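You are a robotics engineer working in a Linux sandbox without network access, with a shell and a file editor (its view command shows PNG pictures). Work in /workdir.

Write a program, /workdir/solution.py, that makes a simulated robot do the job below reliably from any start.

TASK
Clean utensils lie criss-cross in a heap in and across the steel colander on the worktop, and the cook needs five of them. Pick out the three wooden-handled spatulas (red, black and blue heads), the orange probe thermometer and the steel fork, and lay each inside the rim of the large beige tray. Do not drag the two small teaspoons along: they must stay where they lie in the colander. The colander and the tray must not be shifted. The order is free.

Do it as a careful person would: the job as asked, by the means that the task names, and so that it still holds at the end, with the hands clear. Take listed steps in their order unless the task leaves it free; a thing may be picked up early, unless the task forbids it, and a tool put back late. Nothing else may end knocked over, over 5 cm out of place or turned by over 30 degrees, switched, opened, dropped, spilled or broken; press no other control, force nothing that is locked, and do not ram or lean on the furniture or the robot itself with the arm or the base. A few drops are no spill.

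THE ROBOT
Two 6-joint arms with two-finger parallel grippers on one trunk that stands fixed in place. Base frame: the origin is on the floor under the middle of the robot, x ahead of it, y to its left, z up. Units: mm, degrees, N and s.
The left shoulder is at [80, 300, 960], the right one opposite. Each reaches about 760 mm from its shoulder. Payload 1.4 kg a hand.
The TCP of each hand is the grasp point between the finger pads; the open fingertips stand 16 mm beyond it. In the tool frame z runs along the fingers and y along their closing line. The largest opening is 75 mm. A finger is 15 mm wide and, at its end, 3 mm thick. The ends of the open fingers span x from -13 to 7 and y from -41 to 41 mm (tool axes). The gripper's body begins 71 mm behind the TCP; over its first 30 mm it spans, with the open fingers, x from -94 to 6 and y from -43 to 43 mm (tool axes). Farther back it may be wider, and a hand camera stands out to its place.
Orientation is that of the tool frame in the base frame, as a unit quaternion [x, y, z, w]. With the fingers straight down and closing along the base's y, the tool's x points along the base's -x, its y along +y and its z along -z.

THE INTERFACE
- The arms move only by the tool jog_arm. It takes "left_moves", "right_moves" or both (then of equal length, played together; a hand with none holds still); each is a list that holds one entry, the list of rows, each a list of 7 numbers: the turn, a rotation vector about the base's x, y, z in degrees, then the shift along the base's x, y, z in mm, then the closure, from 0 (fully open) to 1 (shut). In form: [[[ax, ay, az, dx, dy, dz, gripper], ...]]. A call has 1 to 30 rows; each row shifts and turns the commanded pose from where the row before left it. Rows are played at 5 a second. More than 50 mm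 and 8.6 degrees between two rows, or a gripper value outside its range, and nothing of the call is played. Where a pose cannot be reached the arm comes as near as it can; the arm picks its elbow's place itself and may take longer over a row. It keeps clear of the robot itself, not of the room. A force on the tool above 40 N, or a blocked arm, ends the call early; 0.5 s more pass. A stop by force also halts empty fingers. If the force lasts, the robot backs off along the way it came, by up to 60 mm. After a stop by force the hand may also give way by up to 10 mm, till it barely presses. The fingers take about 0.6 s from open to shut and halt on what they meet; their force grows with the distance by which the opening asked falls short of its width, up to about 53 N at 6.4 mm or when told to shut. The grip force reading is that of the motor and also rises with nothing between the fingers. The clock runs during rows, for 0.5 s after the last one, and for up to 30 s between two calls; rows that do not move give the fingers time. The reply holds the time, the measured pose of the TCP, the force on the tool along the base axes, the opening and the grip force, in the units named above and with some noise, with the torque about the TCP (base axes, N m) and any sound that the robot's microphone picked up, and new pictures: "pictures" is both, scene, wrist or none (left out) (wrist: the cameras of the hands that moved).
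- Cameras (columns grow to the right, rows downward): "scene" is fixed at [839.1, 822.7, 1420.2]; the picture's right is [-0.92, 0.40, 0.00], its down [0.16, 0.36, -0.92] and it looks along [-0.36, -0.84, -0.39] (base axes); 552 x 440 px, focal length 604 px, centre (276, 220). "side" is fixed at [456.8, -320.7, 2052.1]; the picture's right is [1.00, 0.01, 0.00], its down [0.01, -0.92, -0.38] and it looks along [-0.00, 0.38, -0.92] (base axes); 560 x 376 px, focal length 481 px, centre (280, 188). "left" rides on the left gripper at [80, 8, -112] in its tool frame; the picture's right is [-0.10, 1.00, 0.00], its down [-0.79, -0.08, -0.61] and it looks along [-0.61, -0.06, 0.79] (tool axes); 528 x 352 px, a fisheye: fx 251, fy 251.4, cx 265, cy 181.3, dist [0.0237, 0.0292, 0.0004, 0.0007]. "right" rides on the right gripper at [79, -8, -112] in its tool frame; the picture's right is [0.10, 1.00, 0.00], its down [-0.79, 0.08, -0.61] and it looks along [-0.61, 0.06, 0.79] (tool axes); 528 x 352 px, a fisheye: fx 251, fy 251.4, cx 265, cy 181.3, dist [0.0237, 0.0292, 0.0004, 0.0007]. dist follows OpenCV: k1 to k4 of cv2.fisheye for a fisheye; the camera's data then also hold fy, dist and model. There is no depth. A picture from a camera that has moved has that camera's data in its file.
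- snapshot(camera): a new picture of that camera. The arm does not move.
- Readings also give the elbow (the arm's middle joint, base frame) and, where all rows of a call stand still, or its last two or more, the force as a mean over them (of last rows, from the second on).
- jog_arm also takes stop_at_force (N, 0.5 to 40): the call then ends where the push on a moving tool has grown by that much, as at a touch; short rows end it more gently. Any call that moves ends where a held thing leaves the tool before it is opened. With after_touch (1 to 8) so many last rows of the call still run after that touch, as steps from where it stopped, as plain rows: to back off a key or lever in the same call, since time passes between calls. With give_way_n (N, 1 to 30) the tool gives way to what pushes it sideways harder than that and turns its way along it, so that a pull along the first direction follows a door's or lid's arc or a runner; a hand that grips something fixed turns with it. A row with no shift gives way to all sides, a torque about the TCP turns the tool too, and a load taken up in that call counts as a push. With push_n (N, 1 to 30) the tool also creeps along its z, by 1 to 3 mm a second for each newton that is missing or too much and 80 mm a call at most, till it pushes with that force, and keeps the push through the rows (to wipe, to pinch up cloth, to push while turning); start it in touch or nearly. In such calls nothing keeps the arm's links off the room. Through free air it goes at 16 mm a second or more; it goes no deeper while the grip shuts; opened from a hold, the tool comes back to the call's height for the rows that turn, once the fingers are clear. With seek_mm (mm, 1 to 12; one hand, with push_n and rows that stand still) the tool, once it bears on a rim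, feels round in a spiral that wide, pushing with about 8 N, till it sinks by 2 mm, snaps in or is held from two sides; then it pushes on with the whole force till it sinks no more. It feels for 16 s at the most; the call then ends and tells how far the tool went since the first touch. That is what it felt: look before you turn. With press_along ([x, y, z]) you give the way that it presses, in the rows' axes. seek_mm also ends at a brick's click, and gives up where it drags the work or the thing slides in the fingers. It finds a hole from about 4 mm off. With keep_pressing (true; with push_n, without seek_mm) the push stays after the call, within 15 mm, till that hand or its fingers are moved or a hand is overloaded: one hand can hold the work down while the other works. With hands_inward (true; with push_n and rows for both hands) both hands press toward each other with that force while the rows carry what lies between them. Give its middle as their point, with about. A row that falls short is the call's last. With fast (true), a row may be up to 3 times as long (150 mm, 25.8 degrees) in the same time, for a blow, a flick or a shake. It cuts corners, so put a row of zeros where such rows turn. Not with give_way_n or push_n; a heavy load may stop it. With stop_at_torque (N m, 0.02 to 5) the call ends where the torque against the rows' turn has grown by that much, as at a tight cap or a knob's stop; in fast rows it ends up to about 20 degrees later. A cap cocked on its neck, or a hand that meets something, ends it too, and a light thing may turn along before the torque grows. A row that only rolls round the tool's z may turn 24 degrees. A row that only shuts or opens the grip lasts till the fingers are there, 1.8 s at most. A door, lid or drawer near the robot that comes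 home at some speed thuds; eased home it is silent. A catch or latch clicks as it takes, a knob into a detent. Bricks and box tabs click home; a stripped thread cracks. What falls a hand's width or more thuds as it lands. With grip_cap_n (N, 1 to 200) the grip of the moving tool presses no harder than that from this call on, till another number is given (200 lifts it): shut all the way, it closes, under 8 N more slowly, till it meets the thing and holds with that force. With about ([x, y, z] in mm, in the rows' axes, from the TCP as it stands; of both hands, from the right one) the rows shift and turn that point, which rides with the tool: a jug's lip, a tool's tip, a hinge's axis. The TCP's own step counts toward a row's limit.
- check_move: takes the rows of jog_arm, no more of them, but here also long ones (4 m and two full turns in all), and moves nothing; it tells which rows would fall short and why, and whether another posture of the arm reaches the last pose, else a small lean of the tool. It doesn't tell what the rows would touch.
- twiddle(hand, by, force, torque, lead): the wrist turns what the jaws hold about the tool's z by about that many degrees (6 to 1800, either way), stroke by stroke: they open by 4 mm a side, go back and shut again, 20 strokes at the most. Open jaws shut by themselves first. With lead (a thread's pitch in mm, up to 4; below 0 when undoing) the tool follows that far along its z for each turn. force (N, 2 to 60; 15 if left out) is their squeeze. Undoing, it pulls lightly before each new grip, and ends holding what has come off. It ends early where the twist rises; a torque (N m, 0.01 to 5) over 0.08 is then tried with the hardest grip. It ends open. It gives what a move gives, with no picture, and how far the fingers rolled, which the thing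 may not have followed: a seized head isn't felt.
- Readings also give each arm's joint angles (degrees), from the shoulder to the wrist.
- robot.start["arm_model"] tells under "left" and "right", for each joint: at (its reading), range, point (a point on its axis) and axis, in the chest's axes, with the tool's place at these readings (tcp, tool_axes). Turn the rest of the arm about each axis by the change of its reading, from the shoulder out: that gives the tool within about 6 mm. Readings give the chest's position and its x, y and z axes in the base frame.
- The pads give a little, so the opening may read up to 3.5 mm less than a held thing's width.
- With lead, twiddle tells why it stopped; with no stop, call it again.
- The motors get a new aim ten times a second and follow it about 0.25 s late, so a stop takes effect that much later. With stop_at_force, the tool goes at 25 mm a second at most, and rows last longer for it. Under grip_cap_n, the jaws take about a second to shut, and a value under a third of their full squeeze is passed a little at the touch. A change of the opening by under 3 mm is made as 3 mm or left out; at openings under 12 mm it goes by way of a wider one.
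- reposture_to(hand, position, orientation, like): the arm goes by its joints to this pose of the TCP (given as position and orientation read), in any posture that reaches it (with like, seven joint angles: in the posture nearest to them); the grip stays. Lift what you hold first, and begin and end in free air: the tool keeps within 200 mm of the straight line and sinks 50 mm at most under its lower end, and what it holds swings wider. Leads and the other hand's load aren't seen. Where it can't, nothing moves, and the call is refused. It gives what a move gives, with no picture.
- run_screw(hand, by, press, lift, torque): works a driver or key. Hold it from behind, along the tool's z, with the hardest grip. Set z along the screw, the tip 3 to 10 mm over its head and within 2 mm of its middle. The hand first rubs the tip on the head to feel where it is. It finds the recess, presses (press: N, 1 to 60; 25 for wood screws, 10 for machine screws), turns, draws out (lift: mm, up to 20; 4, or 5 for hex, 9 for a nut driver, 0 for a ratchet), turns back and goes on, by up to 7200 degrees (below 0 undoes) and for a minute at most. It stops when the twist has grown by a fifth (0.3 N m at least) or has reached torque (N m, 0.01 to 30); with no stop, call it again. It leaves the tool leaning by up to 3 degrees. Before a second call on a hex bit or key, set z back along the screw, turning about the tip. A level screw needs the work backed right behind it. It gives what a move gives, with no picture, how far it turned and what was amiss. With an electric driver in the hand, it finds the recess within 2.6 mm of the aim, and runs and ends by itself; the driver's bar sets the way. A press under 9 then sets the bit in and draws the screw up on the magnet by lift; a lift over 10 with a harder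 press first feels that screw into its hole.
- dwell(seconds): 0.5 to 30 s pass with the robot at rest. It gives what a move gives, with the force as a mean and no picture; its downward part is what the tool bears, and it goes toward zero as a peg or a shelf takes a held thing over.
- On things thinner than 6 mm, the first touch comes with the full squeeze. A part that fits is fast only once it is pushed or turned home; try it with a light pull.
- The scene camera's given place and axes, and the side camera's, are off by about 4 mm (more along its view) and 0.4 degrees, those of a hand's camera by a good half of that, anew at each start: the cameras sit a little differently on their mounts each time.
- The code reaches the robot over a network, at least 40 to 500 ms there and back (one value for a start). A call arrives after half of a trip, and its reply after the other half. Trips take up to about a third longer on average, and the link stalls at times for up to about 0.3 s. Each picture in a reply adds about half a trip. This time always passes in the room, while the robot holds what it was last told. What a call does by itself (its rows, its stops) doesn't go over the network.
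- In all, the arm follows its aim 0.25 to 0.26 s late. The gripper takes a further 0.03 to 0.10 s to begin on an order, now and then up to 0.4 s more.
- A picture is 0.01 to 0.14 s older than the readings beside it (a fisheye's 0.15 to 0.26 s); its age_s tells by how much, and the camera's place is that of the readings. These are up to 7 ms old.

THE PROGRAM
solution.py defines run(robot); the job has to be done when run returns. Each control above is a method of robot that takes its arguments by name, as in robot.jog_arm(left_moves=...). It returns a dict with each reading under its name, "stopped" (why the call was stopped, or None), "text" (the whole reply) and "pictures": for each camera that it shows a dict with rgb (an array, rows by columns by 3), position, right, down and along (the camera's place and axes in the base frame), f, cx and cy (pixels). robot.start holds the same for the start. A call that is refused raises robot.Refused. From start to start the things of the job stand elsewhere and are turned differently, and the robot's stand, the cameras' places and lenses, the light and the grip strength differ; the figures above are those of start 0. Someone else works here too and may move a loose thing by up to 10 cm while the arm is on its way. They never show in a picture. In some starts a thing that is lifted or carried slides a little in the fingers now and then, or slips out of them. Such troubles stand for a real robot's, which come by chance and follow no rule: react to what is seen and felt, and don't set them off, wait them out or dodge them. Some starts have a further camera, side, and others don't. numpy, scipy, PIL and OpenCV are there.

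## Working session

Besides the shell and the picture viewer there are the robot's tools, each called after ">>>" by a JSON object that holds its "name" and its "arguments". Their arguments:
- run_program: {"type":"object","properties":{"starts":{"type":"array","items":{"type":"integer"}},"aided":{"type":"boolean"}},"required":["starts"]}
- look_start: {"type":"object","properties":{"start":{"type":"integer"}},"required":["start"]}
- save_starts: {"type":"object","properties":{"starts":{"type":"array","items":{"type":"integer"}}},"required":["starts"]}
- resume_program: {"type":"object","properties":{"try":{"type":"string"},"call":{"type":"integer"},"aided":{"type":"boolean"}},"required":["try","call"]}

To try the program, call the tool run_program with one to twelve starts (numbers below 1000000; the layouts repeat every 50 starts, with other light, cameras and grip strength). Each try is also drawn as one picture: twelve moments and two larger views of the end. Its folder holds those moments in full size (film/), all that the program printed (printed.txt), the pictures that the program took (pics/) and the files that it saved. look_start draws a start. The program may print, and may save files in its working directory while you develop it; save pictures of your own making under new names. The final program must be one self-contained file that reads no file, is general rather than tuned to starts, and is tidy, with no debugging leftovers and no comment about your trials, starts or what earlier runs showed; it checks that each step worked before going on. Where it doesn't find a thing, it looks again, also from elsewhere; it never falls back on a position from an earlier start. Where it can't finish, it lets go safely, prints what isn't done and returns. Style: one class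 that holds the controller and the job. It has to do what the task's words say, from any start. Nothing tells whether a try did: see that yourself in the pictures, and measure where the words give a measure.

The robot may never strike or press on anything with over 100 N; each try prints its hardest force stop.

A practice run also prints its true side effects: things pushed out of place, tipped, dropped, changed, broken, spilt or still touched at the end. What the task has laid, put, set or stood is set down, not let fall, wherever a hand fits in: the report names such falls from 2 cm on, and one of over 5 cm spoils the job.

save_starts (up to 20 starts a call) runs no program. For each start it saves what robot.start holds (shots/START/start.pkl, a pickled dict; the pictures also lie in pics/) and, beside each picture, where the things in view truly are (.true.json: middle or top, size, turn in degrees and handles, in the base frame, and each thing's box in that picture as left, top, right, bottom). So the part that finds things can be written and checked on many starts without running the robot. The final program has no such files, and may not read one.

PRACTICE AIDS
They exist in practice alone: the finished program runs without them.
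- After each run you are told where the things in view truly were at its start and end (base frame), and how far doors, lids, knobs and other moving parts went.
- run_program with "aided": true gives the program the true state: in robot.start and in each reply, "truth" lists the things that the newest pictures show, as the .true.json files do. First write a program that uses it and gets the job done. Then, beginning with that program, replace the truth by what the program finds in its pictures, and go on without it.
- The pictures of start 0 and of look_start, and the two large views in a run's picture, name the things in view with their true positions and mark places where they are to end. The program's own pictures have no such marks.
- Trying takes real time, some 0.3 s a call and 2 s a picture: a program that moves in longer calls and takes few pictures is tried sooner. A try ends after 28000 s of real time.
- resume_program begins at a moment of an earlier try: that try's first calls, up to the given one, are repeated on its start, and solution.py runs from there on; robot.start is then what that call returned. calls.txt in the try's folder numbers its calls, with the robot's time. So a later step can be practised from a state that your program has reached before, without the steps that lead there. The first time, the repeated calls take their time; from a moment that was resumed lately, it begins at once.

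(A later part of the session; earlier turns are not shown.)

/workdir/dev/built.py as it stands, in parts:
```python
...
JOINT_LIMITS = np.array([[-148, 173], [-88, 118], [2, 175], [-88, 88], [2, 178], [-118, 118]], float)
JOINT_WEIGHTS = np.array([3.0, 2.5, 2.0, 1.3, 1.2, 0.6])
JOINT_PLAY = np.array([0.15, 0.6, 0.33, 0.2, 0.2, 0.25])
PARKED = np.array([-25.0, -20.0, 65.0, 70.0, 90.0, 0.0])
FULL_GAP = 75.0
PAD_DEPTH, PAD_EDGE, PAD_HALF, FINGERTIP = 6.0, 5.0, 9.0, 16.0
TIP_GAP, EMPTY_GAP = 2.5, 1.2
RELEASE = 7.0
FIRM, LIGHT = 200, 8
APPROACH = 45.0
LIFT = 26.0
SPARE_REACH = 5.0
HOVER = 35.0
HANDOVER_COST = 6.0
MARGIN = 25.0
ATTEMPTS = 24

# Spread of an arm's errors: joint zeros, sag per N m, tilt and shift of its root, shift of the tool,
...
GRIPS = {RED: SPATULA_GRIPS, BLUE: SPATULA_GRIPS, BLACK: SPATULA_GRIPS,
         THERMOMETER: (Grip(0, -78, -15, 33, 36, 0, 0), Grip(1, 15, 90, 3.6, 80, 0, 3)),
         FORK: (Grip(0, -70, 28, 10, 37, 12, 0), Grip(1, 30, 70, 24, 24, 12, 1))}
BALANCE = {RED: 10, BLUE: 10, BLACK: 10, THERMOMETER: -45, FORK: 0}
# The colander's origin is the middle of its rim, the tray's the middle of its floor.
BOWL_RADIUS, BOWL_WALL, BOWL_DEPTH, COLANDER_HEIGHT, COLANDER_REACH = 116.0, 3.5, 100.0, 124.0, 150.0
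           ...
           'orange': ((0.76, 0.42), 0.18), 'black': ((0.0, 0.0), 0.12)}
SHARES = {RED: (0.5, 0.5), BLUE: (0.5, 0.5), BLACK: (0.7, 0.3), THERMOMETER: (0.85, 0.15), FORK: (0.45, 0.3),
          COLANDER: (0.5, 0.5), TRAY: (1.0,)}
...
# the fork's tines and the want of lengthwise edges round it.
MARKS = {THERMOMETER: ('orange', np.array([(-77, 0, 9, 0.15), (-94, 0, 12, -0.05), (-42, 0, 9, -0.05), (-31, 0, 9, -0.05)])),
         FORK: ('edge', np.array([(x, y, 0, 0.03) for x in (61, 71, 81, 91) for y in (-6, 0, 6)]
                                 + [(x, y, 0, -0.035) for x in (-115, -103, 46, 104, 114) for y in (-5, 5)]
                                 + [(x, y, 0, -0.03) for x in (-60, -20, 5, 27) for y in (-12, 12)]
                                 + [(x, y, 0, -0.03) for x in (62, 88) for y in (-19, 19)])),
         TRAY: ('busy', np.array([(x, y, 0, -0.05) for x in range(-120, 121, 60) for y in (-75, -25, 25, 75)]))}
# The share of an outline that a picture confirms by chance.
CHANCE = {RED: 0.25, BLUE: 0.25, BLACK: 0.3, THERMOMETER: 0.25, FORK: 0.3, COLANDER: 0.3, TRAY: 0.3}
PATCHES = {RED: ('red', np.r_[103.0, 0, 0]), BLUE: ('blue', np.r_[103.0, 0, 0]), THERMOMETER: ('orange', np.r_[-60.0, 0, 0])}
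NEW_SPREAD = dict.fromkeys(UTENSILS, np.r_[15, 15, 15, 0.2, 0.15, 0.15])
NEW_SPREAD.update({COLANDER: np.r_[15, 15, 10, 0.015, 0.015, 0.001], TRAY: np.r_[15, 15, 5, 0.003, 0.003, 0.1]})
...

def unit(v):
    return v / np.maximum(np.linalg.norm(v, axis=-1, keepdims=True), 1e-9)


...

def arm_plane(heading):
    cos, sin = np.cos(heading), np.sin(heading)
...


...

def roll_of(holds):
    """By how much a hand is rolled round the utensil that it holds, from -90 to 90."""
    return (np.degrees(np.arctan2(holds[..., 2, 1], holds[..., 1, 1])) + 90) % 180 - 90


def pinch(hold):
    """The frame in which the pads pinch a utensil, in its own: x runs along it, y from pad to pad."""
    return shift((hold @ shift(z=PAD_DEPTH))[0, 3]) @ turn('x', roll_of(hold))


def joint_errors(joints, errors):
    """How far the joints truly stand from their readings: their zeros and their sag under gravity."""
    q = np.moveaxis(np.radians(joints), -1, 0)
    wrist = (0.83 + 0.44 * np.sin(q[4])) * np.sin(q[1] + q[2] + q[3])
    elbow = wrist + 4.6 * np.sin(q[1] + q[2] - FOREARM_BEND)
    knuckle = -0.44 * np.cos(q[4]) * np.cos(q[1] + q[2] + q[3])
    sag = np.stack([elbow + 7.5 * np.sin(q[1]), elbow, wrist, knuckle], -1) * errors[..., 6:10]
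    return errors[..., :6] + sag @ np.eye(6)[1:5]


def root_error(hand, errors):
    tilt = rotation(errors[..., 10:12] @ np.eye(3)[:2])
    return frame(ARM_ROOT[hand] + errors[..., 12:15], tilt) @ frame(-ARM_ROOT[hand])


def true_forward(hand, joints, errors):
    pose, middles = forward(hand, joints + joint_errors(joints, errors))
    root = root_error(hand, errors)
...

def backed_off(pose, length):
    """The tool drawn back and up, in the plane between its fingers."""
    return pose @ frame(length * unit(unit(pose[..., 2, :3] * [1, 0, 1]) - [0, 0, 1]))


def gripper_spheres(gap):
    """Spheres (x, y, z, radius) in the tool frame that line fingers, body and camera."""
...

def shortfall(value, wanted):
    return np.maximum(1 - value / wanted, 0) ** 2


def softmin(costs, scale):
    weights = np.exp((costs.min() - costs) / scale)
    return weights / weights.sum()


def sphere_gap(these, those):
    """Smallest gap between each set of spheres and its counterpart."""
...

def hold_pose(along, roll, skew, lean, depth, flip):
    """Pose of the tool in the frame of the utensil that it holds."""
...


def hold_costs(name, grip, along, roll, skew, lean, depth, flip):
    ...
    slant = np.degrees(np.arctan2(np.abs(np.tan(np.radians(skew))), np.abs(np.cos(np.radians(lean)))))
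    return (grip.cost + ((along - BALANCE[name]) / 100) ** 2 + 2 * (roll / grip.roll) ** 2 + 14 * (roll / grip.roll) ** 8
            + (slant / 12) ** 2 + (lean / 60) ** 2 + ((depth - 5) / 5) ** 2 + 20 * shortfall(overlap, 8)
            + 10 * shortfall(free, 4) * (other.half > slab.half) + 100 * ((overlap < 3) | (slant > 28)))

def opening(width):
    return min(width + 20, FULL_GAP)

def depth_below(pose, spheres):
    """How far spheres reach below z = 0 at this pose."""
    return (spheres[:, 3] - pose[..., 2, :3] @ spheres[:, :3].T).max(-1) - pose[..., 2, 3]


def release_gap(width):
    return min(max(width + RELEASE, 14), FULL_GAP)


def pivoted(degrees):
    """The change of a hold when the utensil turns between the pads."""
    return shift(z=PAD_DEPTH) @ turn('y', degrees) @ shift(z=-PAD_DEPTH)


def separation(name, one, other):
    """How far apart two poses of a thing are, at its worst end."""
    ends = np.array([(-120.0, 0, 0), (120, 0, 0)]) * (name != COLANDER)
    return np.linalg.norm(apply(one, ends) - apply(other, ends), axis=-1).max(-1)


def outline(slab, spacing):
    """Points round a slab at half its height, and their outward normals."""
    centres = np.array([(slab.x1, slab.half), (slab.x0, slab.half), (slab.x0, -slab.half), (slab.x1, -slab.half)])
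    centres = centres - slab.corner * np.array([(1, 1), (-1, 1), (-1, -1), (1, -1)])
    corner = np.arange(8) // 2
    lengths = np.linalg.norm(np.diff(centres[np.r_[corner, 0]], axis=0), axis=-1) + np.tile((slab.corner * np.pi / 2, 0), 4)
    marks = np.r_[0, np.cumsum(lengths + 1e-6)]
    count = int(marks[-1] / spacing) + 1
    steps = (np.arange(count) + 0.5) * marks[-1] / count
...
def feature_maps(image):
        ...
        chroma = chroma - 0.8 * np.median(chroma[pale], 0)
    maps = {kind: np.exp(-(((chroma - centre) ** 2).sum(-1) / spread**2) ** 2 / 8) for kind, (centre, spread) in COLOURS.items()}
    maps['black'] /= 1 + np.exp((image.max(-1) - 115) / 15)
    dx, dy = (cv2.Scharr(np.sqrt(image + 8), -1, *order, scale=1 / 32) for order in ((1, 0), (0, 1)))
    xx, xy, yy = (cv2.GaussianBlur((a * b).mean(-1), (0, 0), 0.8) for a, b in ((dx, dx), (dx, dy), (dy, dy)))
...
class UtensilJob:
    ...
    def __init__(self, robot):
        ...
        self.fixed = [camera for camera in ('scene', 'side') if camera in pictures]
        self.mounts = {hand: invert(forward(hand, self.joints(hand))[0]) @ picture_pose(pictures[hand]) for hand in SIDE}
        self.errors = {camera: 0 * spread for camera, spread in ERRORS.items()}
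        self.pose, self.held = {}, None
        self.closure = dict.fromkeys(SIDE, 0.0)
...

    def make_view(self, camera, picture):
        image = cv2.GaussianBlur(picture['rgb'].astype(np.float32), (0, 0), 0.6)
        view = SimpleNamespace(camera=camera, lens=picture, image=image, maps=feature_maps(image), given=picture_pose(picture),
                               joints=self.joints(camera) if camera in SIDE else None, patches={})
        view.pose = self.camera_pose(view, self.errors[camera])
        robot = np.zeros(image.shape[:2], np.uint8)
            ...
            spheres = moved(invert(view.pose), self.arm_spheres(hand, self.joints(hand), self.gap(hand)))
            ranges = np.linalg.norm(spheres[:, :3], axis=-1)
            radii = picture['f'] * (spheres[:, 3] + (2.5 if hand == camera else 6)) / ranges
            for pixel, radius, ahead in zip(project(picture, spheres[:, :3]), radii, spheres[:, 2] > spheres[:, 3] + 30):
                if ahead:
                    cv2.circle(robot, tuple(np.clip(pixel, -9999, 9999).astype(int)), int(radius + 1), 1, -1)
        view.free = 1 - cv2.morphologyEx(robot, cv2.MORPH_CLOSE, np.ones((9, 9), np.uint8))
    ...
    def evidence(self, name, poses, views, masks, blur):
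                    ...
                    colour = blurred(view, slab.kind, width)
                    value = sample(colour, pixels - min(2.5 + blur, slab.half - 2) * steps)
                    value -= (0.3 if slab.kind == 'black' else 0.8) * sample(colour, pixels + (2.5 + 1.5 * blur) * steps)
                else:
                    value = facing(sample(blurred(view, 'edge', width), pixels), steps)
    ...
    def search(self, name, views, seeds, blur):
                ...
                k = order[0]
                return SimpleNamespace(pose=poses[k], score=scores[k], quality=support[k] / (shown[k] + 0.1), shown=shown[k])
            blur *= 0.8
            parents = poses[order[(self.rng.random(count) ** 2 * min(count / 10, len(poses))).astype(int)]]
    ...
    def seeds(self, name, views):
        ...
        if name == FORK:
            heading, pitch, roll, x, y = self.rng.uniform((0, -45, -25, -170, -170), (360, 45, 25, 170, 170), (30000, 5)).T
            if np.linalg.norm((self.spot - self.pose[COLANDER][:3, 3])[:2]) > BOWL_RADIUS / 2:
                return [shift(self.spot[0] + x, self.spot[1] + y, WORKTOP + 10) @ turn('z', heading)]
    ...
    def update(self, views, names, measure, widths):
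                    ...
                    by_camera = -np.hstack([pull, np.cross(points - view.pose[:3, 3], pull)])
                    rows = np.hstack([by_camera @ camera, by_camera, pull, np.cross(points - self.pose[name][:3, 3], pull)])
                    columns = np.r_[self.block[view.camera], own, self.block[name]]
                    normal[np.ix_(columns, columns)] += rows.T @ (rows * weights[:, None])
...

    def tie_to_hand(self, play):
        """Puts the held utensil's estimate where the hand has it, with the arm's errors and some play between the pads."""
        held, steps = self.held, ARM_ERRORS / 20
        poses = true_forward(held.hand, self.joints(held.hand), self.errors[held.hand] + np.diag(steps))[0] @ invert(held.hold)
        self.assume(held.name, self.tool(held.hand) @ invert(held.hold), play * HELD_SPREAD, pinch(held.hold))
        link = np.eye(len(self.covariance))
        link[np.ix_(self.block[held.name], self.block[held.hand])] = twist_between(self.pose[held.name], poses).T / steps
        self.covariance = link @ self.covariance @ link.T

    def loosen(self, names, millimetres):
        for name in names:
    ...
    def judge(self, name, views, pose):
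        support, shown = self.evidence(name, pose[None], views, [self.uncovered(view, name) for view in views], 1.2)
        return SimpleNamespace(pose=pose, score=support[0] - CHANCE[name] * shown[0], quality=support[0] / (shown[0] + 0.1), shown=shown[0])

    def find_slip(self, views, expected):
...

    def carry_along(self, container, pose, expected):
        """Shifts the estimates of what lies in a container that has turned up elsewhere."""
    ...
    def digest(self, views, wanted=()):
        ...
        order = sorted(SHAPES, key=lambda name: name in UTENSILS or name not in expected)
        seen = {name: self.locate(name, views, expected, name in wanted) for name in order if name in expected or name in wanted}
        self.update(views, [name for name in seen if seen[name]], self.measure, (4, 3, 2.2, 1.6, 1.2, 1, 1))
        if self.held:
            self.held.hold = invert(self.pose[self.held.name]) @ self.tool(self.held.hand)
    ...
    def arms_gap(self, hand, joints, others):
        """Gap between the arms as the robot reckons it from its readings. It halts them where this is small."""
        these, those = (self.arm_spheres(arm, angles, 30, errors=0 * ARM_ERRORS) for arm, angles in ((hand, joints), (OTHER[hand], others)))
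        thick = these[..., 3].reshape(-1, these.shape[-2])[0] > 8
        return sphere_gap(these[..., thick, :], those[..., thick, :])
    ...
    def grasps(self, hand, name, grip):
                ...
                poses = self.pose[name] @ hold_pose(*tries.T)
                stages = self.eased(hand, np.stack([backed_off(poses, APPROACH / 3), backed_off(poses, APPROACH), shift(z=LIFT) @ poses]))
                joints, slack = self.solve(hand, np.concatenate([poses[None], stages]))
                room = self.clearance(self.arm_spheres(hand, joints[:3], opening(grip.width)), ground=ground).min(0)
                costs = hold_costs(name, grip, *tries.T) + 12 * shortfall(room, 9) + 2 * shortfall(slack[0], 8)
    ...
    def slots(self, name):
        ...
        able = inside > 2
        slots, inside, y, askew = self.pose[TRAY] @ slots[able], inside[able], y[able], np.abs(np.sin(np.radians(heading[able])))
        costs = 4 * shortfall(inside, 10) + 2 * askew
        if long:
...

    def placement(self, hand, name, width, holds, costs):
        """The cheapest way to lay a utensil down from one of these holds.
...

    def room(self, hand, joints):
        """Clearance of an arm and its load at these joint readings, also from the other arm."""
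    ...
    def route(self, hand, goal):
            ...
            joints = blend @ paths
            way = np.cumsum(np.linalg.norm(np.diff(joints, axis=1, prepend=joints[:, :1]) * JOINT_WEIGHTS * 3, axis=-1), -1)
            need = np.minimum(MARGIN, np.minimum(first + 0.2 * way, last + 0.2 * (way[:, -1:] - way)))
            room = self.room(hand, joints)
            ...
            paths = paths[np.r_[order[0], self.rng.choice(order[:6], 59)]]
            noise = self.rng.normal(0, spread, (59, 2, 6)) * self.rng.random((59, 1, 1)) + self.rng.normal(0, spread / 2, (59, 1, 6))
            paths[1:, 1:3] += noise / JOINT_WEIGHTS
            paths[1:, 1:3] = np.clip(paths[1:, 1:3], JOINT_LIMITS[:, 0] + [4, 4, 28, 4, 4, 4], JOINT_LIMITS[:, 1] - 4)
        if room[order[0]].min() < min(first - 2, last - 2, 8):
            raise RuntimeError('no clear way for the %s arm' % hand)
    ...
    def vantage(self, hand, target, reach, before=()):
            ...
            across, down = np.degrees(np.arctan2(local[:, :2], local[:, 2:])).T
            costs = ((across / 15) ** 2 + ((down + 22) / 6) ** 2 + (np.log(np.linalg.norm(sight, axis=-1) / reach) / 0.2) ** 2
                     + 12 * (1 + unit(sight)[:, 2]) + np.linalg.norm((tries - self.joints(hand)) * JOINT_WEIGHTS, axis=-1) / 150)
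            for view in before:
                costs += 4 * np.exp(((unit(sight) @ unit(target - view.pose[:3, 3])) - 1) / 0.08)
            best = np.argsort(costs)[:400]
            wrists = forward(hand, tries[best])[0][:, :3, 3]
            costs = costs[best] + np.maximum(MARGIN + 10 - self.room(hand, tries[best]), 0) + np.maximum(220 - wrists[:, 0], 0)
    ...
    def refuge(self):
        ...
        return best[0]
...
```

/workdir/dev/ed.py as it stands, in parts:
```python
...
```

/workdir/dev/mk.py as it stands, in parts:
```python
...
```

```bash
cd /workdir/dev; cat > e1.py <<'EOF'
from ed import *
between('a',"MARKS = {","# The share of an outline",'''MARKS = {
    THERMOMETER: ('orange', np.array([(-77, 0, 9, 0.15), (-94, 0, 12, -0.05), (-42, 0, 9, -0.05), (-31, 0, 9, -0.05)])),
    FORK: ('edge', np.array([(x, y, 0, 0.03) for x in (61, 71, 81, 91) for y in (-6, 0, 6)]
                            + [(x, y, 0, -0.035) for x in (-115, -103, 46, 104, 114) for y in (-5, 5)]
                            + [(x, y, 0, -0.03) for x in (-60, -20, 5, 27) for y in (-12, 12)]
                            + [(x, y, 0, -0.03) for x in (62, 88) for y in (-19, 19)])),
    TRAY: ('busy', np.array([(x, y, 0, -0.05) for x in range(-120, 121, 60) for y in (-75, -25, 25, 75)])),
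}
''')
sub('a',("""PATCHES = {RED: ('red', np.r_[103.0, 0, 0]), BLUE: ('blue', np.r_[103.0, 0, 0]), THERMOMETER: ('orange', np.r_[-60.0, 0, 0])}
""","""# Patches of colour that are easy to match across views, and their middles.
PATCHES = {RED: ('red', np.r_[103.0, 0, 0]), BLUE: ('blue', np.r_[103.0, 0, 0]),
           THERMOMETER: ('orange', np.r_[-60.0, 0, 0])}
# Spread of the pose of a thing that has just been found, and of one between the pads.
"""),
("SHARES = {","# How much each slab of a thing counts in a match.\nSHARES = {"),
("Grip(1, 15, 90, 3.6, 80, 0, 3)","Grip(1, 15, 90, 3.6, 88, 0, 3)"),
("""    return (grip.cost + ((along - BALANCE[name]) / 100) ** 2 + 2 * (roll / grip.roll) ** 2 + 14 * (roll / grip.roll) ** 8
            + (slant""","""    rolled = roll / grip.roll
    return (grip.cost + ((along - BALANCE[name]) / 100) ** 2 + 2 * rolled**2 + 14 * rolled**8
            + (slant"""),
("""FULL_GAP = 75.0
PAD_DEPTH, PAD_EDGE, PAD_HALF, FINGERTIP = 6.0, 5.0, 9.0, 16.0
TIP_GAP, EMPTY_GAP = 2.5, 1.2
RELEASE = 7.0
FIRM, LIGHT = 200, 8
APPROACH = 45.0
LIFT = 26.0
SPARE_REACH = 5.0
HOVER = 35.0
HANDOVER_COST = 6.0
MARGIN = 25.0
ATTEMPTS = 24
""","""
# The grippers: their gaps, the pads' place in the tool frame, and the caps on their force.
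FULL_GAP, EMPTY_GAP, RELEASE = 75.0, 1.2, 7.0
PAD_DEPTH, PAD_EDGE, PAD_HALF, FINGERTIP = 6.0, 5.0, 9.0, 16.0
FIRM, LIGHT = 200, 8

# Ways in and out, and the room that is kept on a path, at full stretch and under the fingertips.
APPROACH, LIFT, HOVER = 45.0, 26.0, 35.0
MARGIN, SPARE_REACH, TIP_GAP = 25.0, 5.0, 2.5
HANDOVER_COST = 6.0
ATTEMPTS = 24
"""),
("def unit(v):","# Poses and twists. All of these work on whole arrays of them.\n\ndef unit(v):"),
("def arm_plane(","# Kinematics.\n\ndef arm_plane("),
('''def roll_of(holds):
    """By how much a hand is rolled round the utensil that it holds, from -90 to 90."""
    return (np.degrees(np.arctan2(holds[..., 2, 1], holds[..., 1, 1])) + 90) % 180 - 90


def pinch(hold):
    """The frame in which the pads pinch a utensil, in its own: x runs along it, y from pad to pad."""
    return shift((hold @ shift(z=PAD_DEPTH))[0, 3]) @ turn('x', roll_of(hold))


''',''),
('''def backed_off(pose, length):
    """The tool drawn back and up, in the plane between its fingers."""
    return pose @ frame(length * unit(unit(pose[..., 2, :3] * [1, 0, 1]) - [0, 0, 1]))


''','# Shapes and distances.\n\n'),
('''def shortfall(value, wanted):
    return np.maximum(1 - value / wanted, 0) ** 2


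def softmin(costs, scale):
    weights = np.exp((costs.min() - costs) / scale)
    return weights / weights.sum()


''',''),
('''def hold_pose(along''','''def depth_below(pose, spheres):
    """How far spheres reach below z = 0 at this pose."""
    return (spheres[:, 3] - pose[..., 2, :3] @ spheres[:, :3].T).max(-1) - pose[..., 2, 3]


def separation(one, other):
    """How far apart two poses of a utensil are, at its worse end."""
    ends = np.array([(-120.0, 0, 0), (120, 0, 0)])
    return np.linalg.norm(apply(one, ends) - apply(other, ends), axis=-1).max(-1)


# Holds and their costs.

def shortfall(value, wanted):
    return np.maximum(1 - value / wanted, 0) ** 2


def softmin(costs, scale):
    weights = np.exp((costs.min() - costs) / scale)
    return weights / weights.sum()


def hold_pose(along'''))
between('a',"def opening(width)",None,'''def roll_of(holds):
    """By how much a hand is rolled round the utensil that it holds, from -90 to 90."""
    return (np.degrees(np.arctan2(holds[..., 2, 1], holds[..., 1, 1])) + 90) % 180 - 90


def pinch(hold):
    """The frame in which the pads pinch a utensil, in its own: x runs along it, y from pad to pad."""
    return shift((hold @ shift(z=PAD_DEPTH))[0, 3]) @ turn('x', roll_of(hold))


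def pivoted(degrees):
    """The change of a hold when the utensil turns between the pads."""
    return shift(z=PAD_DEPTH) @ turn('y', degrees) @ shift(z=-PAD_DEPTH)


def backed_off(pose, length):
    """The tool drawn back and up, in the plane between its fingers."""
    return pose @ frame(length * unit(unit(pose[..., 2, :3] * [1, 0, 1]) - [0, 0, 1]))


def opening(width):
    return min(width + 20, FULL_GAP)


def release_gap(width):
    return min(max(width + RELEASE, 14), FULL_GAP)
''')
sub('ba',("def outline(slab","# Outlines and pictures.\n\ndef outline(slab"),
("""    lengths = np.linalg.norm(np.diff(centres[np.r_[corner, 0]], axis=0), axis=-1) + np.tile((slab.corner * np.pi / 2, 0), 4)
""","""    lengths = np.linalg.norm(np.diff(centres[np.r_[corner, 0]], axis=0), axis=-1)
    lengths[::2] += slab.corner * np.pi / 2
"""),
("""    maps = {kind: np.exp(-(((chroma - centre) ** 2).sum(-1) / spread**2) ** 2 / 8) for kind, (centre, spread) in COLOURS.items()}
""","""    maps = {kind: np.exp(-(((chroma - centre) ** 2).sum(-1) / spread**2) ** 2 / 8)
            for kind, (centre, spread) in COLOURS.items()}
"""))
sub('bb',("""        self.mounts = {hand: invert(forward(hand, self.joints(hand))[0]) @ picture_pose(pictures[hand]) for hand in SIDE}
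""","""        self.mounts = {hand: invert(forward(hand, self.joints(hand))[0]) @ picture_pose(pictures[hand])
                       for hand in SIDE}
"""))
sub('c',("""        view = SimpleNamespace(camera=camera, lens=picture, image=image, maps=feature_maps(image), given=picture_pose(picture),
                               joints=self.joints(camera) if camera in SIDE else None, patches={})
""","""        view = SimpleNamespace(camera=camera, lens=picture, image=image, maps=feature_maps(image), patches={},
                               given=picture_pose(picture), joints=self.joints(camera) if camera in SIDE else None)
"""),
("""    def make_view(self, camera, picture):
""","""    def make_view(self, camera, picture):
        \"\"\"A picture with its features, its camera's pose and the part of it that the robot leaves free.\"\"\"
"""),
("""            ranges = np.linalg.norm(spheres[:, :3], axis=-1)
""","""            spheres = spheres[spheres[:, 2] > spheres[:, 3] + 30]
            ranges = np.linalg.norm(spheres[:, :3], axis=-1)
"""),
("""            for pixel, radius, ahead in zip(project(picture, spheres[:, :3]), radii, spheres[:, 2] > spheres[:, 3] + 30):
                if ahead:
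                    cv2.circle""","""            for pixel, radius in zip(project(picture, spheres[:, :3]), radii):
                cv2.circle"""),
("""                    value = sample(colour, pixels - min(2.5 + blur, slab.half - 2) * steps)
                    value -= (0.3 if slab.kind == 'black' else 0.8) * sample(colour, pixels + (2.5 + 1.5 * blur) * steps)
""","""                    inner = sample(colour, pixels - min(2.5 + blur, slab.half - 2) * steps)
                    outer = sample(colour, pixels + (2.5 + 1.5 * blur) * steps)
                    value = inner - (0.3 if slab.kind == 'black' else 0.8) * outer
"""),
("""                return SimpleNamespace(pose=poses[k], score=scores[k], quality=support[k] / (shown[k] + 0.1), shown=shown[k])
""","""                return Match(poses[k], scores[k], support[k] / (shown[k] + 0.1), shown[k])
"""),
("""        return SimpleNamespace(pose=pose, score=support[0] - CHANCE[name] * shown[0], quality=support[0] / (shown[0] + 0.1), shown=shown[0])
""","""        return Match(pose, support[0] - CHANCE[name] * shown[0], support[0] / (shown[0] + 0.1), shown[0])
"""),
("""            heading, pitch, roll, x, y = self.rng.uniform((0, -45, -25, -170, -170), (360, 45, 25, 170, 170), (30000, 5)).T
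""","""            heading, pitch, roll, x, y = (self.rng.uniform(-1, 1, (30000, 5)) * (180, 45, 25, 170, 170)).T
"""),
("""                    rows = np.hstack([by_camera @ camera, by_camera, pull, np.cross(points - self.pose[name][:3, 3], pull)])
""","""                    by_thing = np.hstack([pull, np.cross(points - self.pose[name][:3, 3], pull)])
                    rows = np.hstack([by_camera @ camera, by_camera, by_thing])
"""))
between('c',"    def tie_to_hand","    def loosen",'''    def tie_to_hand(self, play):
        """Puts the held utensil's estimate where the hand has it, with the arm's errors and some play in the grip."""
        hand, name, hold, steps = self.held.hand, self.held.name, self.held.hold, ARM_ERRORS / 20
        poses = true_forward(hand, self.joints(hand), self.errors[hand] + np.diag(steps))[0] @ invert(hold)
        self.assume(name, self.tool(hand) @ invert(hold), play * HELD_SPREAD, pinch(hold))
        link = np.eye(len(self.covariance))
        link[np.ix_(self.block[name], self.block[hand])] = twist_between(self.pose[name], poses).T / steps
        self.covariance = link @ self.covariance @ link.T

''')
between('c',"    def locate","    def carry_along",'''    def find_anew(self, name, views, old):
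        """The best match for a thing: near where it was, if that is convincing, else anywhere."""
        found = []
        if old:
            found.append(self.search(name, views, old.pose @ displacement(self.scatter(NEW_SPREAD[name], 1500)), 5))
        if not old or found[0].quality < CONVINCING[name]:
            found += [self.search(name, views, seeds, 8) for seeds in self.seeds(name, views)]
        return max(found, key=lambda match: match.score)

    def locate(self, name, views, expected, wanted):
        """Whether the views confirm a thing, or None if they don't show it. A wanted one is looked for elsewhere."""
        if wanted and self.held and self.held.name == name:
            slip, wanted = self.find_slip(views, expected[name]), False
            self.pose[name], expected[name] = self.pose[name] @ slip, expected[name] @ slip
        old = self.judge(name, views, expected[name]) if name in expected else None
        if old and old.shown < 0.4:
            return None
        if wanted and (not old or old.quality < CONVINCING[name]):
            new = self.find_anew(name, views, old)
            better = not old or new.score > old.score + 0.12 * old.shown
            if better and new.quality > CHANCE[name] + 0.15 and new.shown > 0.5:
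                if old and name not in UTENSILS:
                    self.carry_along(name, new.pose, expected)
                self.assume(name, new.pose)
                return True
        return bool(old and old.quality > CHANCE[name])

''')
sub('c',("""        seen = {name: self.locate(name, views, expected, name in wanted) for name in order if name in expected or name in wanted}
""","""        seen = {name: self.locate(name, views, expected, name in wanted)
                for name in order if name in expected or name in wanted}
"""))
sub('a',("""# The share of an outline that a picture confirms by chance.
""","""# A match's quality is the share of the outline in view that the pictures confirm. Some of it comes by chance.
Match = namedtuple('Match', 'pose score quality shown')
"""),("""COLANDER: 0.3, TRAY: 0.3}
""","""COLANDER: 0.3, TRAY: 0.3}
CONVINCING = {name: chance + (0.25 if name in UTENSILS else 0.4) for name, chance in CHANCE.items()}
"""))
sub('d',("""        these, those = (self.arm_spheres(arm, angles, 30, errors=0 * ARM_ERRORS) for arm, angles in ((hand, joints), (OTHER[hand], others)))
""","""        these = self.arm_spheres(hand, joints, 30, errors=0 * ARM_ERRORS)
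        those = self.arm_spheres(OTHER[hand], others, 30, errors=0 * ARM_ERRORS)
"""),
("""                stages = self.eased(hand, np.stack([backed_off(poses, APPROACH / 3), backed_off(poses, APPROACH), shift(z=LIFT) @ poses]))
                joints, slack = self.solve(hand, np.concatenate([poses[None], stages]))
""","""                stages = [backed_off(poses, APPROACH / 3), backed_off(poses, APPROACH), shift(z=LIFT) @ poses]
                joints, slack = self.solve(hand, np.concatenate([poses[None], self.eased(hand, np.stack(stages))]))
"""),
("""        slots, inside, y, askew = self.pose[TRAY] @ slots[able], inside[able], y[able], np.abs(np.sin(np.radians(heading[able])))
""","""        slots, inside, y = self.pose[TRAY] @ slots[able], inside[able], y[able]
        askew = np.abs(np.sin(np.radians(heading[able])))
"""))
between('d',"    def placement","    def room(",'''    def rests(self, name, width, holds):
        """Ways to set a utensil on a floor from these holds: the hold's index, the tool's pose over the floor, costs.

        The hand may come down steeper or flatter than it holds the utensil, which then pivots between the
        pads once its lower tip has met the floor; the hand first comes in off its last place by the swing."""
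        index, bank, pivot = grid(np.arange(len(holds)), np.arange(-28, 29, 7), np.arange(-40, 41, 8))
        holds = holds[index]
        roll = bank - roll_of(holds)
        poses = turn('x', roll) @ holds @ pivoted(pivot)
        fingers, load = gripper_spheres(release_gap(width)), utensil_spheres(name)
        height = np.maximum(TIP_GAP + depth_below(poses, fingers), depth_below(turn('x', roll), load))
        fall = height + SHAPES[name][0].z0
        costs = ((bank / 22) ** 2 + np.minimum((roll / 20) ** 2, 8)
                 + np.abs(pivot) / 16 + (pivot != 0) * (1 + ((bank - roll) / 15) ** 2)
                 + np.minimum((np.maximum(fall - 11, 0) / 2.5) ** 2, fall / 2))
        tips = np.array([(SHAPES[name][0].x0, 0, 0), (SHAPES[name][1].x1, 0, 0)])
        swings = apply(invert(holds @ pivoted(pivot)), tips) - apply(invert(holds), tips)
        lower = (swings @ poses[:, 2, :3, None])[..., 0].argmax(-1)
        return SimpleNamespace(index=index, poses=shift(z=height) @ poses, costs=costs, pivots=pivot,
                               tips=tips[lower], swings=swings[np.arange(len(lower)), lower])

    def placement(self, hand, name, width, holds, hold_costs):
        """The cheapest way to lay a utensil in the tray from one of these holds."""
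        rests, (slots, slot_costs) = self.rests(name, width, holds), self.slots(name)
        costs = rests.costs + hold_costs[rests.index]
        rest = self.rng.choice(len(costs), 100000, p=softmin(costs, 2.5))
        slot = self.rng.choice(len(slots), len(rest), p=softmin(slot_costs, 3.0))
        rest, slot = np.divmod(np.unique(rest * len(slots) + slot), len(slots))
        poses = slots[slot] @ rests.poses[rest]
        hovers = shift(z=HOVER) @ poses @ frame(rests.swings[rest])
        joints, slack = self.solve(hand, np.stack([poses, hovers, backed_off(poses, APPROACH)]))
        slack = slack.min(0)
        totals = costs[rest] + slot_costs[slot] + 2 * shortfall(slack, 7)
        if self.held:
            totals += np.linalg.norm((joints[1] - self.joints(hand)) * JOINT_WEIGHTS, axis=-1).clip(0, 100) / 40
        order = np.argsort(np.where(slack > 0, totals, np.inf))[:min((slack > 0).sum(), 8000)]
        best = None
        for batch in (order[k:k + 400] for k in range(0, len(order), 400)):
            if best and totals[batch[0]] >= best.cost:
                break
            spheres = self.arm_spheres(hand, joints[:2, batch], release_gap(width))
            spheres[..., 2] += 6 * (spheres[..., 3] < 3.5)  # Only the fingertips may come close to the floor.
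            room = self.clearance(spheres, skip=[name]).min(0)
            final = np.where(room > 3, totals[batch] + 10 * shortfall(room, 8), np.inf)
            if final.min() < (best.cost if best else np.inf):
                k = batch[final.argmin()]
                best = SimpleNamespace(cost=final.min(), index=rests.index[rest[k]], pose=poses[k], hover=hovers[k],
                                       pivot=rests.pivots[rest[k]], tip=rests.tips[rest[k]], slot=slots[slot[k]])
        return best

    def plan_pick(self, name):
        """The cheapest grasp, counting what it takes to lay the utensil down from it or to hand it over."""
        plans = []
        for hand in SIDE:
            for grip in GRIPS[name]:
                entries, holds, costs = self.grasps(hand, name, grip)
                if len(costs) and costs.min() < min([plan.cost for plan in plans], default=np.inf):
                    direct = self.placement(hand, name, grip.width, holds, costs)
                    cost, k = (direct.cost, direct.index) if direct else (100 + costs.min(), costs.argmin())
                    for j in np.r_[costs.argmin(), self.rng.choice(len(costs), 4)]:
                        if costs[j] + HANDOVER_COST < min([cost] + [plan.cost for plan in plans]):
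                            swap = self.plan_handover(hand, name, holds[j], grip.width)
                            if swap and costs[j] + swap.cost < cost:
                                cost, k = costs[j] + swap.cost, j
                                break
                    plans.append(Grasp(hand, cost, entries[k], holds[k], grip.width))
        return min(plans, key=lambda plan: plan.cost, default=None)

    def plan_handover(self, giver, name, held, width):
        """Where the hands can meet, and how the other one takes the utensil, to lay it down or else to give it back."""
        plans = []
        for grip in GRIPS[name]:
            if not plans or plans[0].cost > HANDOVER_COST + grip.cost + 2:
                plans += filter(None, [self.plan_meeting(giver, name, held, width, grip)])
        return min(plans, key=lambda plan: plan.cost, default=None)

    def meetings(self, count):
        """Poses in the air for a utensil that changes hands, and their costs. The best are level and over the tray."""
        tray = self.pose[TRAY][:3, 3]
        offset, tilt = self.rng.normal(0, (90, 130, 45), (count, 3)), self.rng.normal(0, 20, (2, count))
        places = np.clip(tray + [-30, 0, 180], (440, -170, 0), (600, 170, np.inf)) + offset
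        poses = frame(places) @ turn('z', self.rng.uniform(0, 360, count)) @ turn('y', tilt[0]) @ turn('x', tilt[1])
        overhang = np.maximum(tray[0] - 110 - places[:, 0], 0)
        return poses, ((offset / (150, 200, 150)) ** 2).sum(-1) + ((tilt / 40) ** 2).sum(0) + (overhang / 45) ** 2

    def plan_meeting(self, giver, name, held, width, grip):
        """The cheapest handover in which the other hand takes this stretch of the utensil."""
        taker, stations = OTHER[giver], np.linspace(grip.first, grip.last, 9)
        along, roll, lean, flip = grid(stations, (-20, 0, 20), np.arange(-20, 71, 10), (0, 180))
        holds = hold_pose(along, roll, 0, lean, PAD_DEPTH - 1, flip)
        fingers, open_hand = moved(held, gripper_spheres(width + 16)), gripper_spheres(opening(grip.width))
        apart = np.min([sphere_gap(moved(backed_off(holds, way), open_hand), fingers) for way in (0, APPROACH)], 0)
        insecure = hold_costs(name, grip, along, roll, 0, lean, PAD_DEPTH - 1, flip) + 4 * shortfall(apart, 50)
        appeal = insecure + ((lean - 33) / 15) ** 2 + 100 * (apart < 10)
        if appeal.min() > 50:
            return None
        meetings, costs = self.meetings(60000)
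        index = self.rng.choice(len(holds), len(meetings), p=softmin(appeal, 2.0))
        (giving, spare), (taking, slack) = (
            self.solve(hand, np.stack([poses, backed_off(poses, APPROACH)]))
            for hand, poses in ((giver, meetings @ held), (taker, meetings @ holds[index])))
        slack = np.minimum(spare, slack).min(0)
        costs += insecure[index] + 6 * shortfall(slack, 12)
        k = np.argsort(np.where(slack > 3, costs, np.inf))[:min((slack > 3).sum(), 1000)]
        if not len(k):
            return None
        one = self.arm_spheres(giver, giving[0, k], width + 16, moved(invert(held), utensil_spheres(name)))
        two = self.arm_spheres(taker, taking[1, k], opening(grip.width))
        room = np.minimum(self.clearance(one, skip=[name]), self.clearance(two, skip=[name]))
        gaps = np.min([self.arms_gap(giver, giving[i, k], taking[j, k]) for i, j in ((0, 0), (0, 1), (1, 0))], 0)
        costs[k] += 6 * shortfall(gaps, 50)
        k = k[(room > 30) & (sphere_gap(one, two) > 8) & (gaps > 12)]
        k = k[np.argsort(costs[k])]
        k = k[np.unique(index[k], return_index=True)[1]]
        if not len(k):
            return None
        place = self.placement(taker, name, grip.width, holds[index[k]], costs[k])
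        cost, k = (place.cost, k[place.index]) if place else (costs[k].min() + 2 * HANDOVER_COST, k[costs[k].argmin()])
        return Grasp(taker, cost + HANDOVER_COST - 2, holds[index[k]], holds[index[k]], grip.width, giving[0, k])

'''.replace("def placement(self, hand, name, width, holds, hold_costs)","def placement(self, hand, name, width, holds, prices)").replace("rests.costs + hold_costs[rests.index]","rests.costs + prices[rests.index]").replace("from one of these holds.\"\"\"\n        rests","from one of these holds, each of which has its price.\"\"\"\n        rests"))
sub('a',("BALANCE = {","""# A planned grasp: the tool's pose in the utensil's frame before and after closing and, for a handover,
# the joint readings at which the other hand offers it.
Grasp = namedtuple('Grasp', 'hand cost entry hold width meeting', defaults=[None])
BALANCE = {"""))
sub('a',("BALANCE = {RED: 10, BLUE: 10, BLACK: 10, THERMOMETER: -45, FORK: 0}\n",""),("# A planned grasp","BALANCE = {RED: 10, BLUE: 10, BLACK: 10, THERMOMETER: -45, FORK: 0}\n# A planned grasp"))
sub('d',("""            way = np.cumsum(np.linalg.norm(np.diff(joints, axis=1, prepend=joints[:, :1]) * JOINT_WEIGHTS * 3, axis=-1), -1)
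""","""            steps = np.diff(joints, axis=1, prepend=joints[:, :1]) * JOINT_WEIGHTS * 3
            way = np.cumsum(np.linalg.norm(steps, axis=-1), -1)
"""),
("""            noise = self.rng.normal(0, spread, (59, 2, 6)) * self.rng.random((59, 1, 1)) + self.rng.normal(0, spread / 2, (59, 1, 6))
            paths[1:, 1:3] += noise / JOINT_WEIGHTS
            paths[1:, 1:3] = np.clip(paths[1:, 1:3], JOINT_LIMITS[:, 0] + [4, 4, 28, 4, 4, 4], JOINT_LIMITS[:, 1] - 4)
""","""            bends = self.rng.normal(0, spread, (59, 2, 6)) * self.rng.random((59, 1, 1))
            bends += self.rng.normal(0, spread / 2, (59, 1, 6))
            paths[1:, 1:3] = np.clip(paths[1:, 1:3] + bends / JOINT_WEIGHTS, *EASY_LIMITS)
"""),
("""            costs = ((across / 15) ** 2 + ((down + 22) / 6) ** 2 + (np.log(np.linalg.norm(sight, axis=-1) / reach) / 0.2) ** 2
                     + 12 * (1 + unit(sight)[:, 2]) + np.linalg.norm((tries - self.joints(hand)) * JOINT_WEIGHTS, axis=-1) / 150)
""","""            costs = ((across / 15) ** 2 + ((down + 22) / 6) ** 2 + 12 * (1 + unit(sight)[:, 2])
                     + (np.log(np.linalg.norm(sight, axis=-1) / reach) / 0.2) ** 2
                     + np.linalg.norm((tries - self.joints(hand)) * JOINT_WEIGHTS, axis=-1) / 150)
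"""),
("""            wrists = forward(hand, tries[best])[0][:, :3, 3]
            costs = costs[best] + np.maximum(MARGIN + 10 - self.room(hand, tries[best]), 0) + np.maximum(220 - wrists[:, 0], 0)
""","""            ahead_of_trunk = forward(hand, tries[best])[0][:, 0, 3]
            costs = (costs[best] + np.maximum(MARGIN + 10 - self.room(hand, tries[best]), 0)
                     + np.maximum(220 - ahead_of_trunk, 0))
"""),
("""        hand, low, high = self.held.hand, JOINT_LIMITS[:, 0] + [4, 4, 28, 4, 4, 4], JOINT_LIMITS[:, 1] - 4
        tries = self.rng.uniform(low, high, (60000, 6))
""","""        hand, tries = self.held.hand, self.rng.uniform(*EASY_LIMITS, (60000, 6))
"""),
("""            ends = apply(invert(self.pose[TRAY]) @ self.tool(hand, tries) @ invert(self.held.hold), np.array([(-100.0, 0, 0), (100, 0, 0)]))
""","""            poses = invert(self.pose[TRAY]) @ self.tool(hand, tries) @ invert(self.held.hold)
            ends = apply(poses, np.array([(-100.0, 0, 0), (100, 0, 0)]))
"""),
("(24, 20, 6))]), low, high)","(24, 20, 6))]), *EASY_LIMITS)"))
sub('a',("JOINT_WEIGHTS = ","EASY_LIMITS = JOINT_LIMITS[:, 0] + [4, 4, 28, 4, 4, 4], JOINT_LIMITS[:, 1] - 4\nJOINT_WEIGHTS = "))
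sub('f',("""        spots += [np.array([520, np.clip(self.pose[COLANDER][1, 3] + y, -500, 500), WORKTOP]) for y in (-350, 350, -550, 550)]
""","""        beside = np.clip(self.pose[COLANDER][1, 3] + np.array([-350, 350, -550, 550]), -500, 500)
        spots += [np.array([520, y, WORKTOP]) for y in beside]
"""),
("separation(name, self.pose[name], planned)","separation(self.pose[name], planned)"),
("""        self.settle(hand, [backed_off(self.pose[name] @ plan.entry, way) for way in (12, 5, 0)], np.geomspace(1.5, 5, 10))
""","""        legs = [backed_off(self.pose[name] @ plan.entry, way) for way in (12, 5, 0)]
        self.settle(hand, legs, np.geomspace(1.5, 5, 10))
"""),
("""        tips = apply(invert(held.hold @ pivoted(np.linspace(0, place.pivot, 2 + abs(place.pivot) // 8))), place.tip[None])[:, 0]
""","""        holds = held.hold @ pivoted(np.linspace(0, place.pivot, 2 + abs(place.pivot) // 8))
        tips = apply(invert(holds), place.tip[None])[:, 0]
"""),
("""            held.hold = held.hold @ pivoted(place.pivot)
""","""            held.hold = holds[-1]
"""),
("""        spots = [colander, tray, (colander + tray) / 2] + [colander + offset for offset in ((0, 200, -80), (-180, 0, -80), (180, 0, -80))]
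""","""        spots = [colander, tray, (colander + tray) / 2]
        spots += [colander + offset for offset in ((0, 200, -80), (-180, 0, -80), (180, 0, -80))]
"""),
("""        print('Not on the tray: ' + ', '.join(self.left_over()) if self.left_over() else 'All five utensils lie on the tray.')
""","""        if self.left_over():
            print('Not on the tray:', ', '.join(self.left_over()))
        else:
            print('All five utensils lie on the tray.')
"""),
("except (RuntimeError, self.robot.Refused) as setback:","except Exception as setback:"))
# dev side
sub('devtail.py',("""_hd(plan.entry),np.round(np.hstack(plan.dbg) if isinstance(plan.dbg,tuple) else plan.dbg))""","""_hd(plan.entry),'' if plan.meeting is None else (s.pose[name]-s.pose[TRAY])[:3,3].round())"""),
("np.array(p.dbg),sl[:3,3]","'h%.0f'%((invert(p.slot)@p.pose@invert(s.held.hold@pivoted(p.pivot)))[2,3]+SHAPES[s.held.name][0].z0),sl[:3,3]"),
("round(separation(name,now,before))","round(np.linalg.norm((now-before)[:3,3]) if name==COLANDER else separation(now,before))"),
("except Exception as t: s.L('TROUBLE',s.target,str(t)[:150]); raise","except Exception as t: s.L('TROUBLE',s.target,str(t)[:150] if isinstance(t,RuntimeError) else traceback.format_exc()); raise"))
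sub('tplan.py',("p.width,p.dbg,hd(p.entry)); bad=p.dbg>7","p.width,p.cost,hd(p.entry)); bad=p.cost>18"),
("' lay c%.0f piv%d b%d r%d f%.0f'%(d.cost,d.pivot,*d.dbg[:3])","' lay c%.0f piv%d'%(d.cost,d.pivot)"),
("            p=h; txt+=","            out.append('@%.0f'%((j.tool(p.hand,h.meeting)@invert(p.hold))[0,3]-P[TRAY][0,3])); p=h; txt+="))
EOF
python e1.py && awk 'length>120 {print FILENAME":"FNR": "$0}' src/*.py; (OMP_NUM_THREADS=1 python tplan.py 14 24 27 47 > o1.txt 2>&1 &  OMP_NUM_THREADS=1 python tplan.py 19 11 20 33 > o2.txt 2>&1; wait); cat o1.txt o2.txt
```

```text
src/d_plan.py:293:             tries = np.clip(np.vstack([best, *self.rng.normal(best, spread / JOINT_WEIGHTS, (24, 20, 6))]), *EASY_LIMITS)
14 red^ | @-116 | bla> | blu^ | the | @-105 | for> 34s
24 red^ | @-120 | bla> | blu^ | the | @-136 | for> 43s
27 red^ | @-71 | bla> | blu^ | the | @-140 | for> 46s
47 red | @-96 | bla> | blu | theh | @-90 | for> 25s
19 red | bla | @-40 | @-73 | blu r18 c19 u-65 l25 r-35 s-0 => l c17 u44 l-40 r0 s-0 => r c7 u-87 l30 r0 s0 lay c2 piv0 | the | for 19s
11 red^ | blah | @-47 | blu> | the | for^ 19s
20 red^ | @-126 | bla> | blu^ | the | @-139 | for> 47s
33 red^ | @-106 | bla> | blu^ | the | @-112 | for> 38s
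```

```bash
cd /workdir/dev; python - <<'EOF'
from ed import *
sub('d',("""            tries = np.clip(np.vstack([best, *self.rng.normal(best, spread / JOINT_WEIGHTS, (24, 20, 6))]), *EASY_LIMITS)
""","""            tries = np.vstack([best, *self.rng.normal(best, spread / JOINT_WEIGHTS, (24, 20, 6))]).clip(*EASY_LIMITS)
"""))
EOF
cat > final.py <<'EOF'
from lib import SRC
open('/workdir/solution.py','w').write(SRC.rstrip('\n')+'\n\n\ndef run(robot):\n    UtensilJob(robot).work()\n')
EOF
python mk.py; grep -n "^NOSIDE" ../solution.py; python tmv.py t .15 018_start300 | cut -c1-120; python - <<'EOF'
from show import *
j,recs=load('019_start327'); rec=recs[34]; setup(j,rec); vars(j).update(rec['post']); print(j.refuge())
EOF
```

```text
1497:NOSIDE=False
start300 6 lss H 39 tra1 ['-0.10/1.6'] true 0.58 3s
start300 12 lss H 59 red2 tra2 ['0.13/1.8'] true 0.70 2s
start300 18 lss H 30 red0 bla1 tra1 ['0.30/1.9'] true 0.85 1s
start300 36 rrss  80 red2 blu1 bla0 tra1 the3 for2 ['0.09/2.8'] true 0.86 3s
[ 42.95  69.74  30.5   12.62 104.36  68.09]
```

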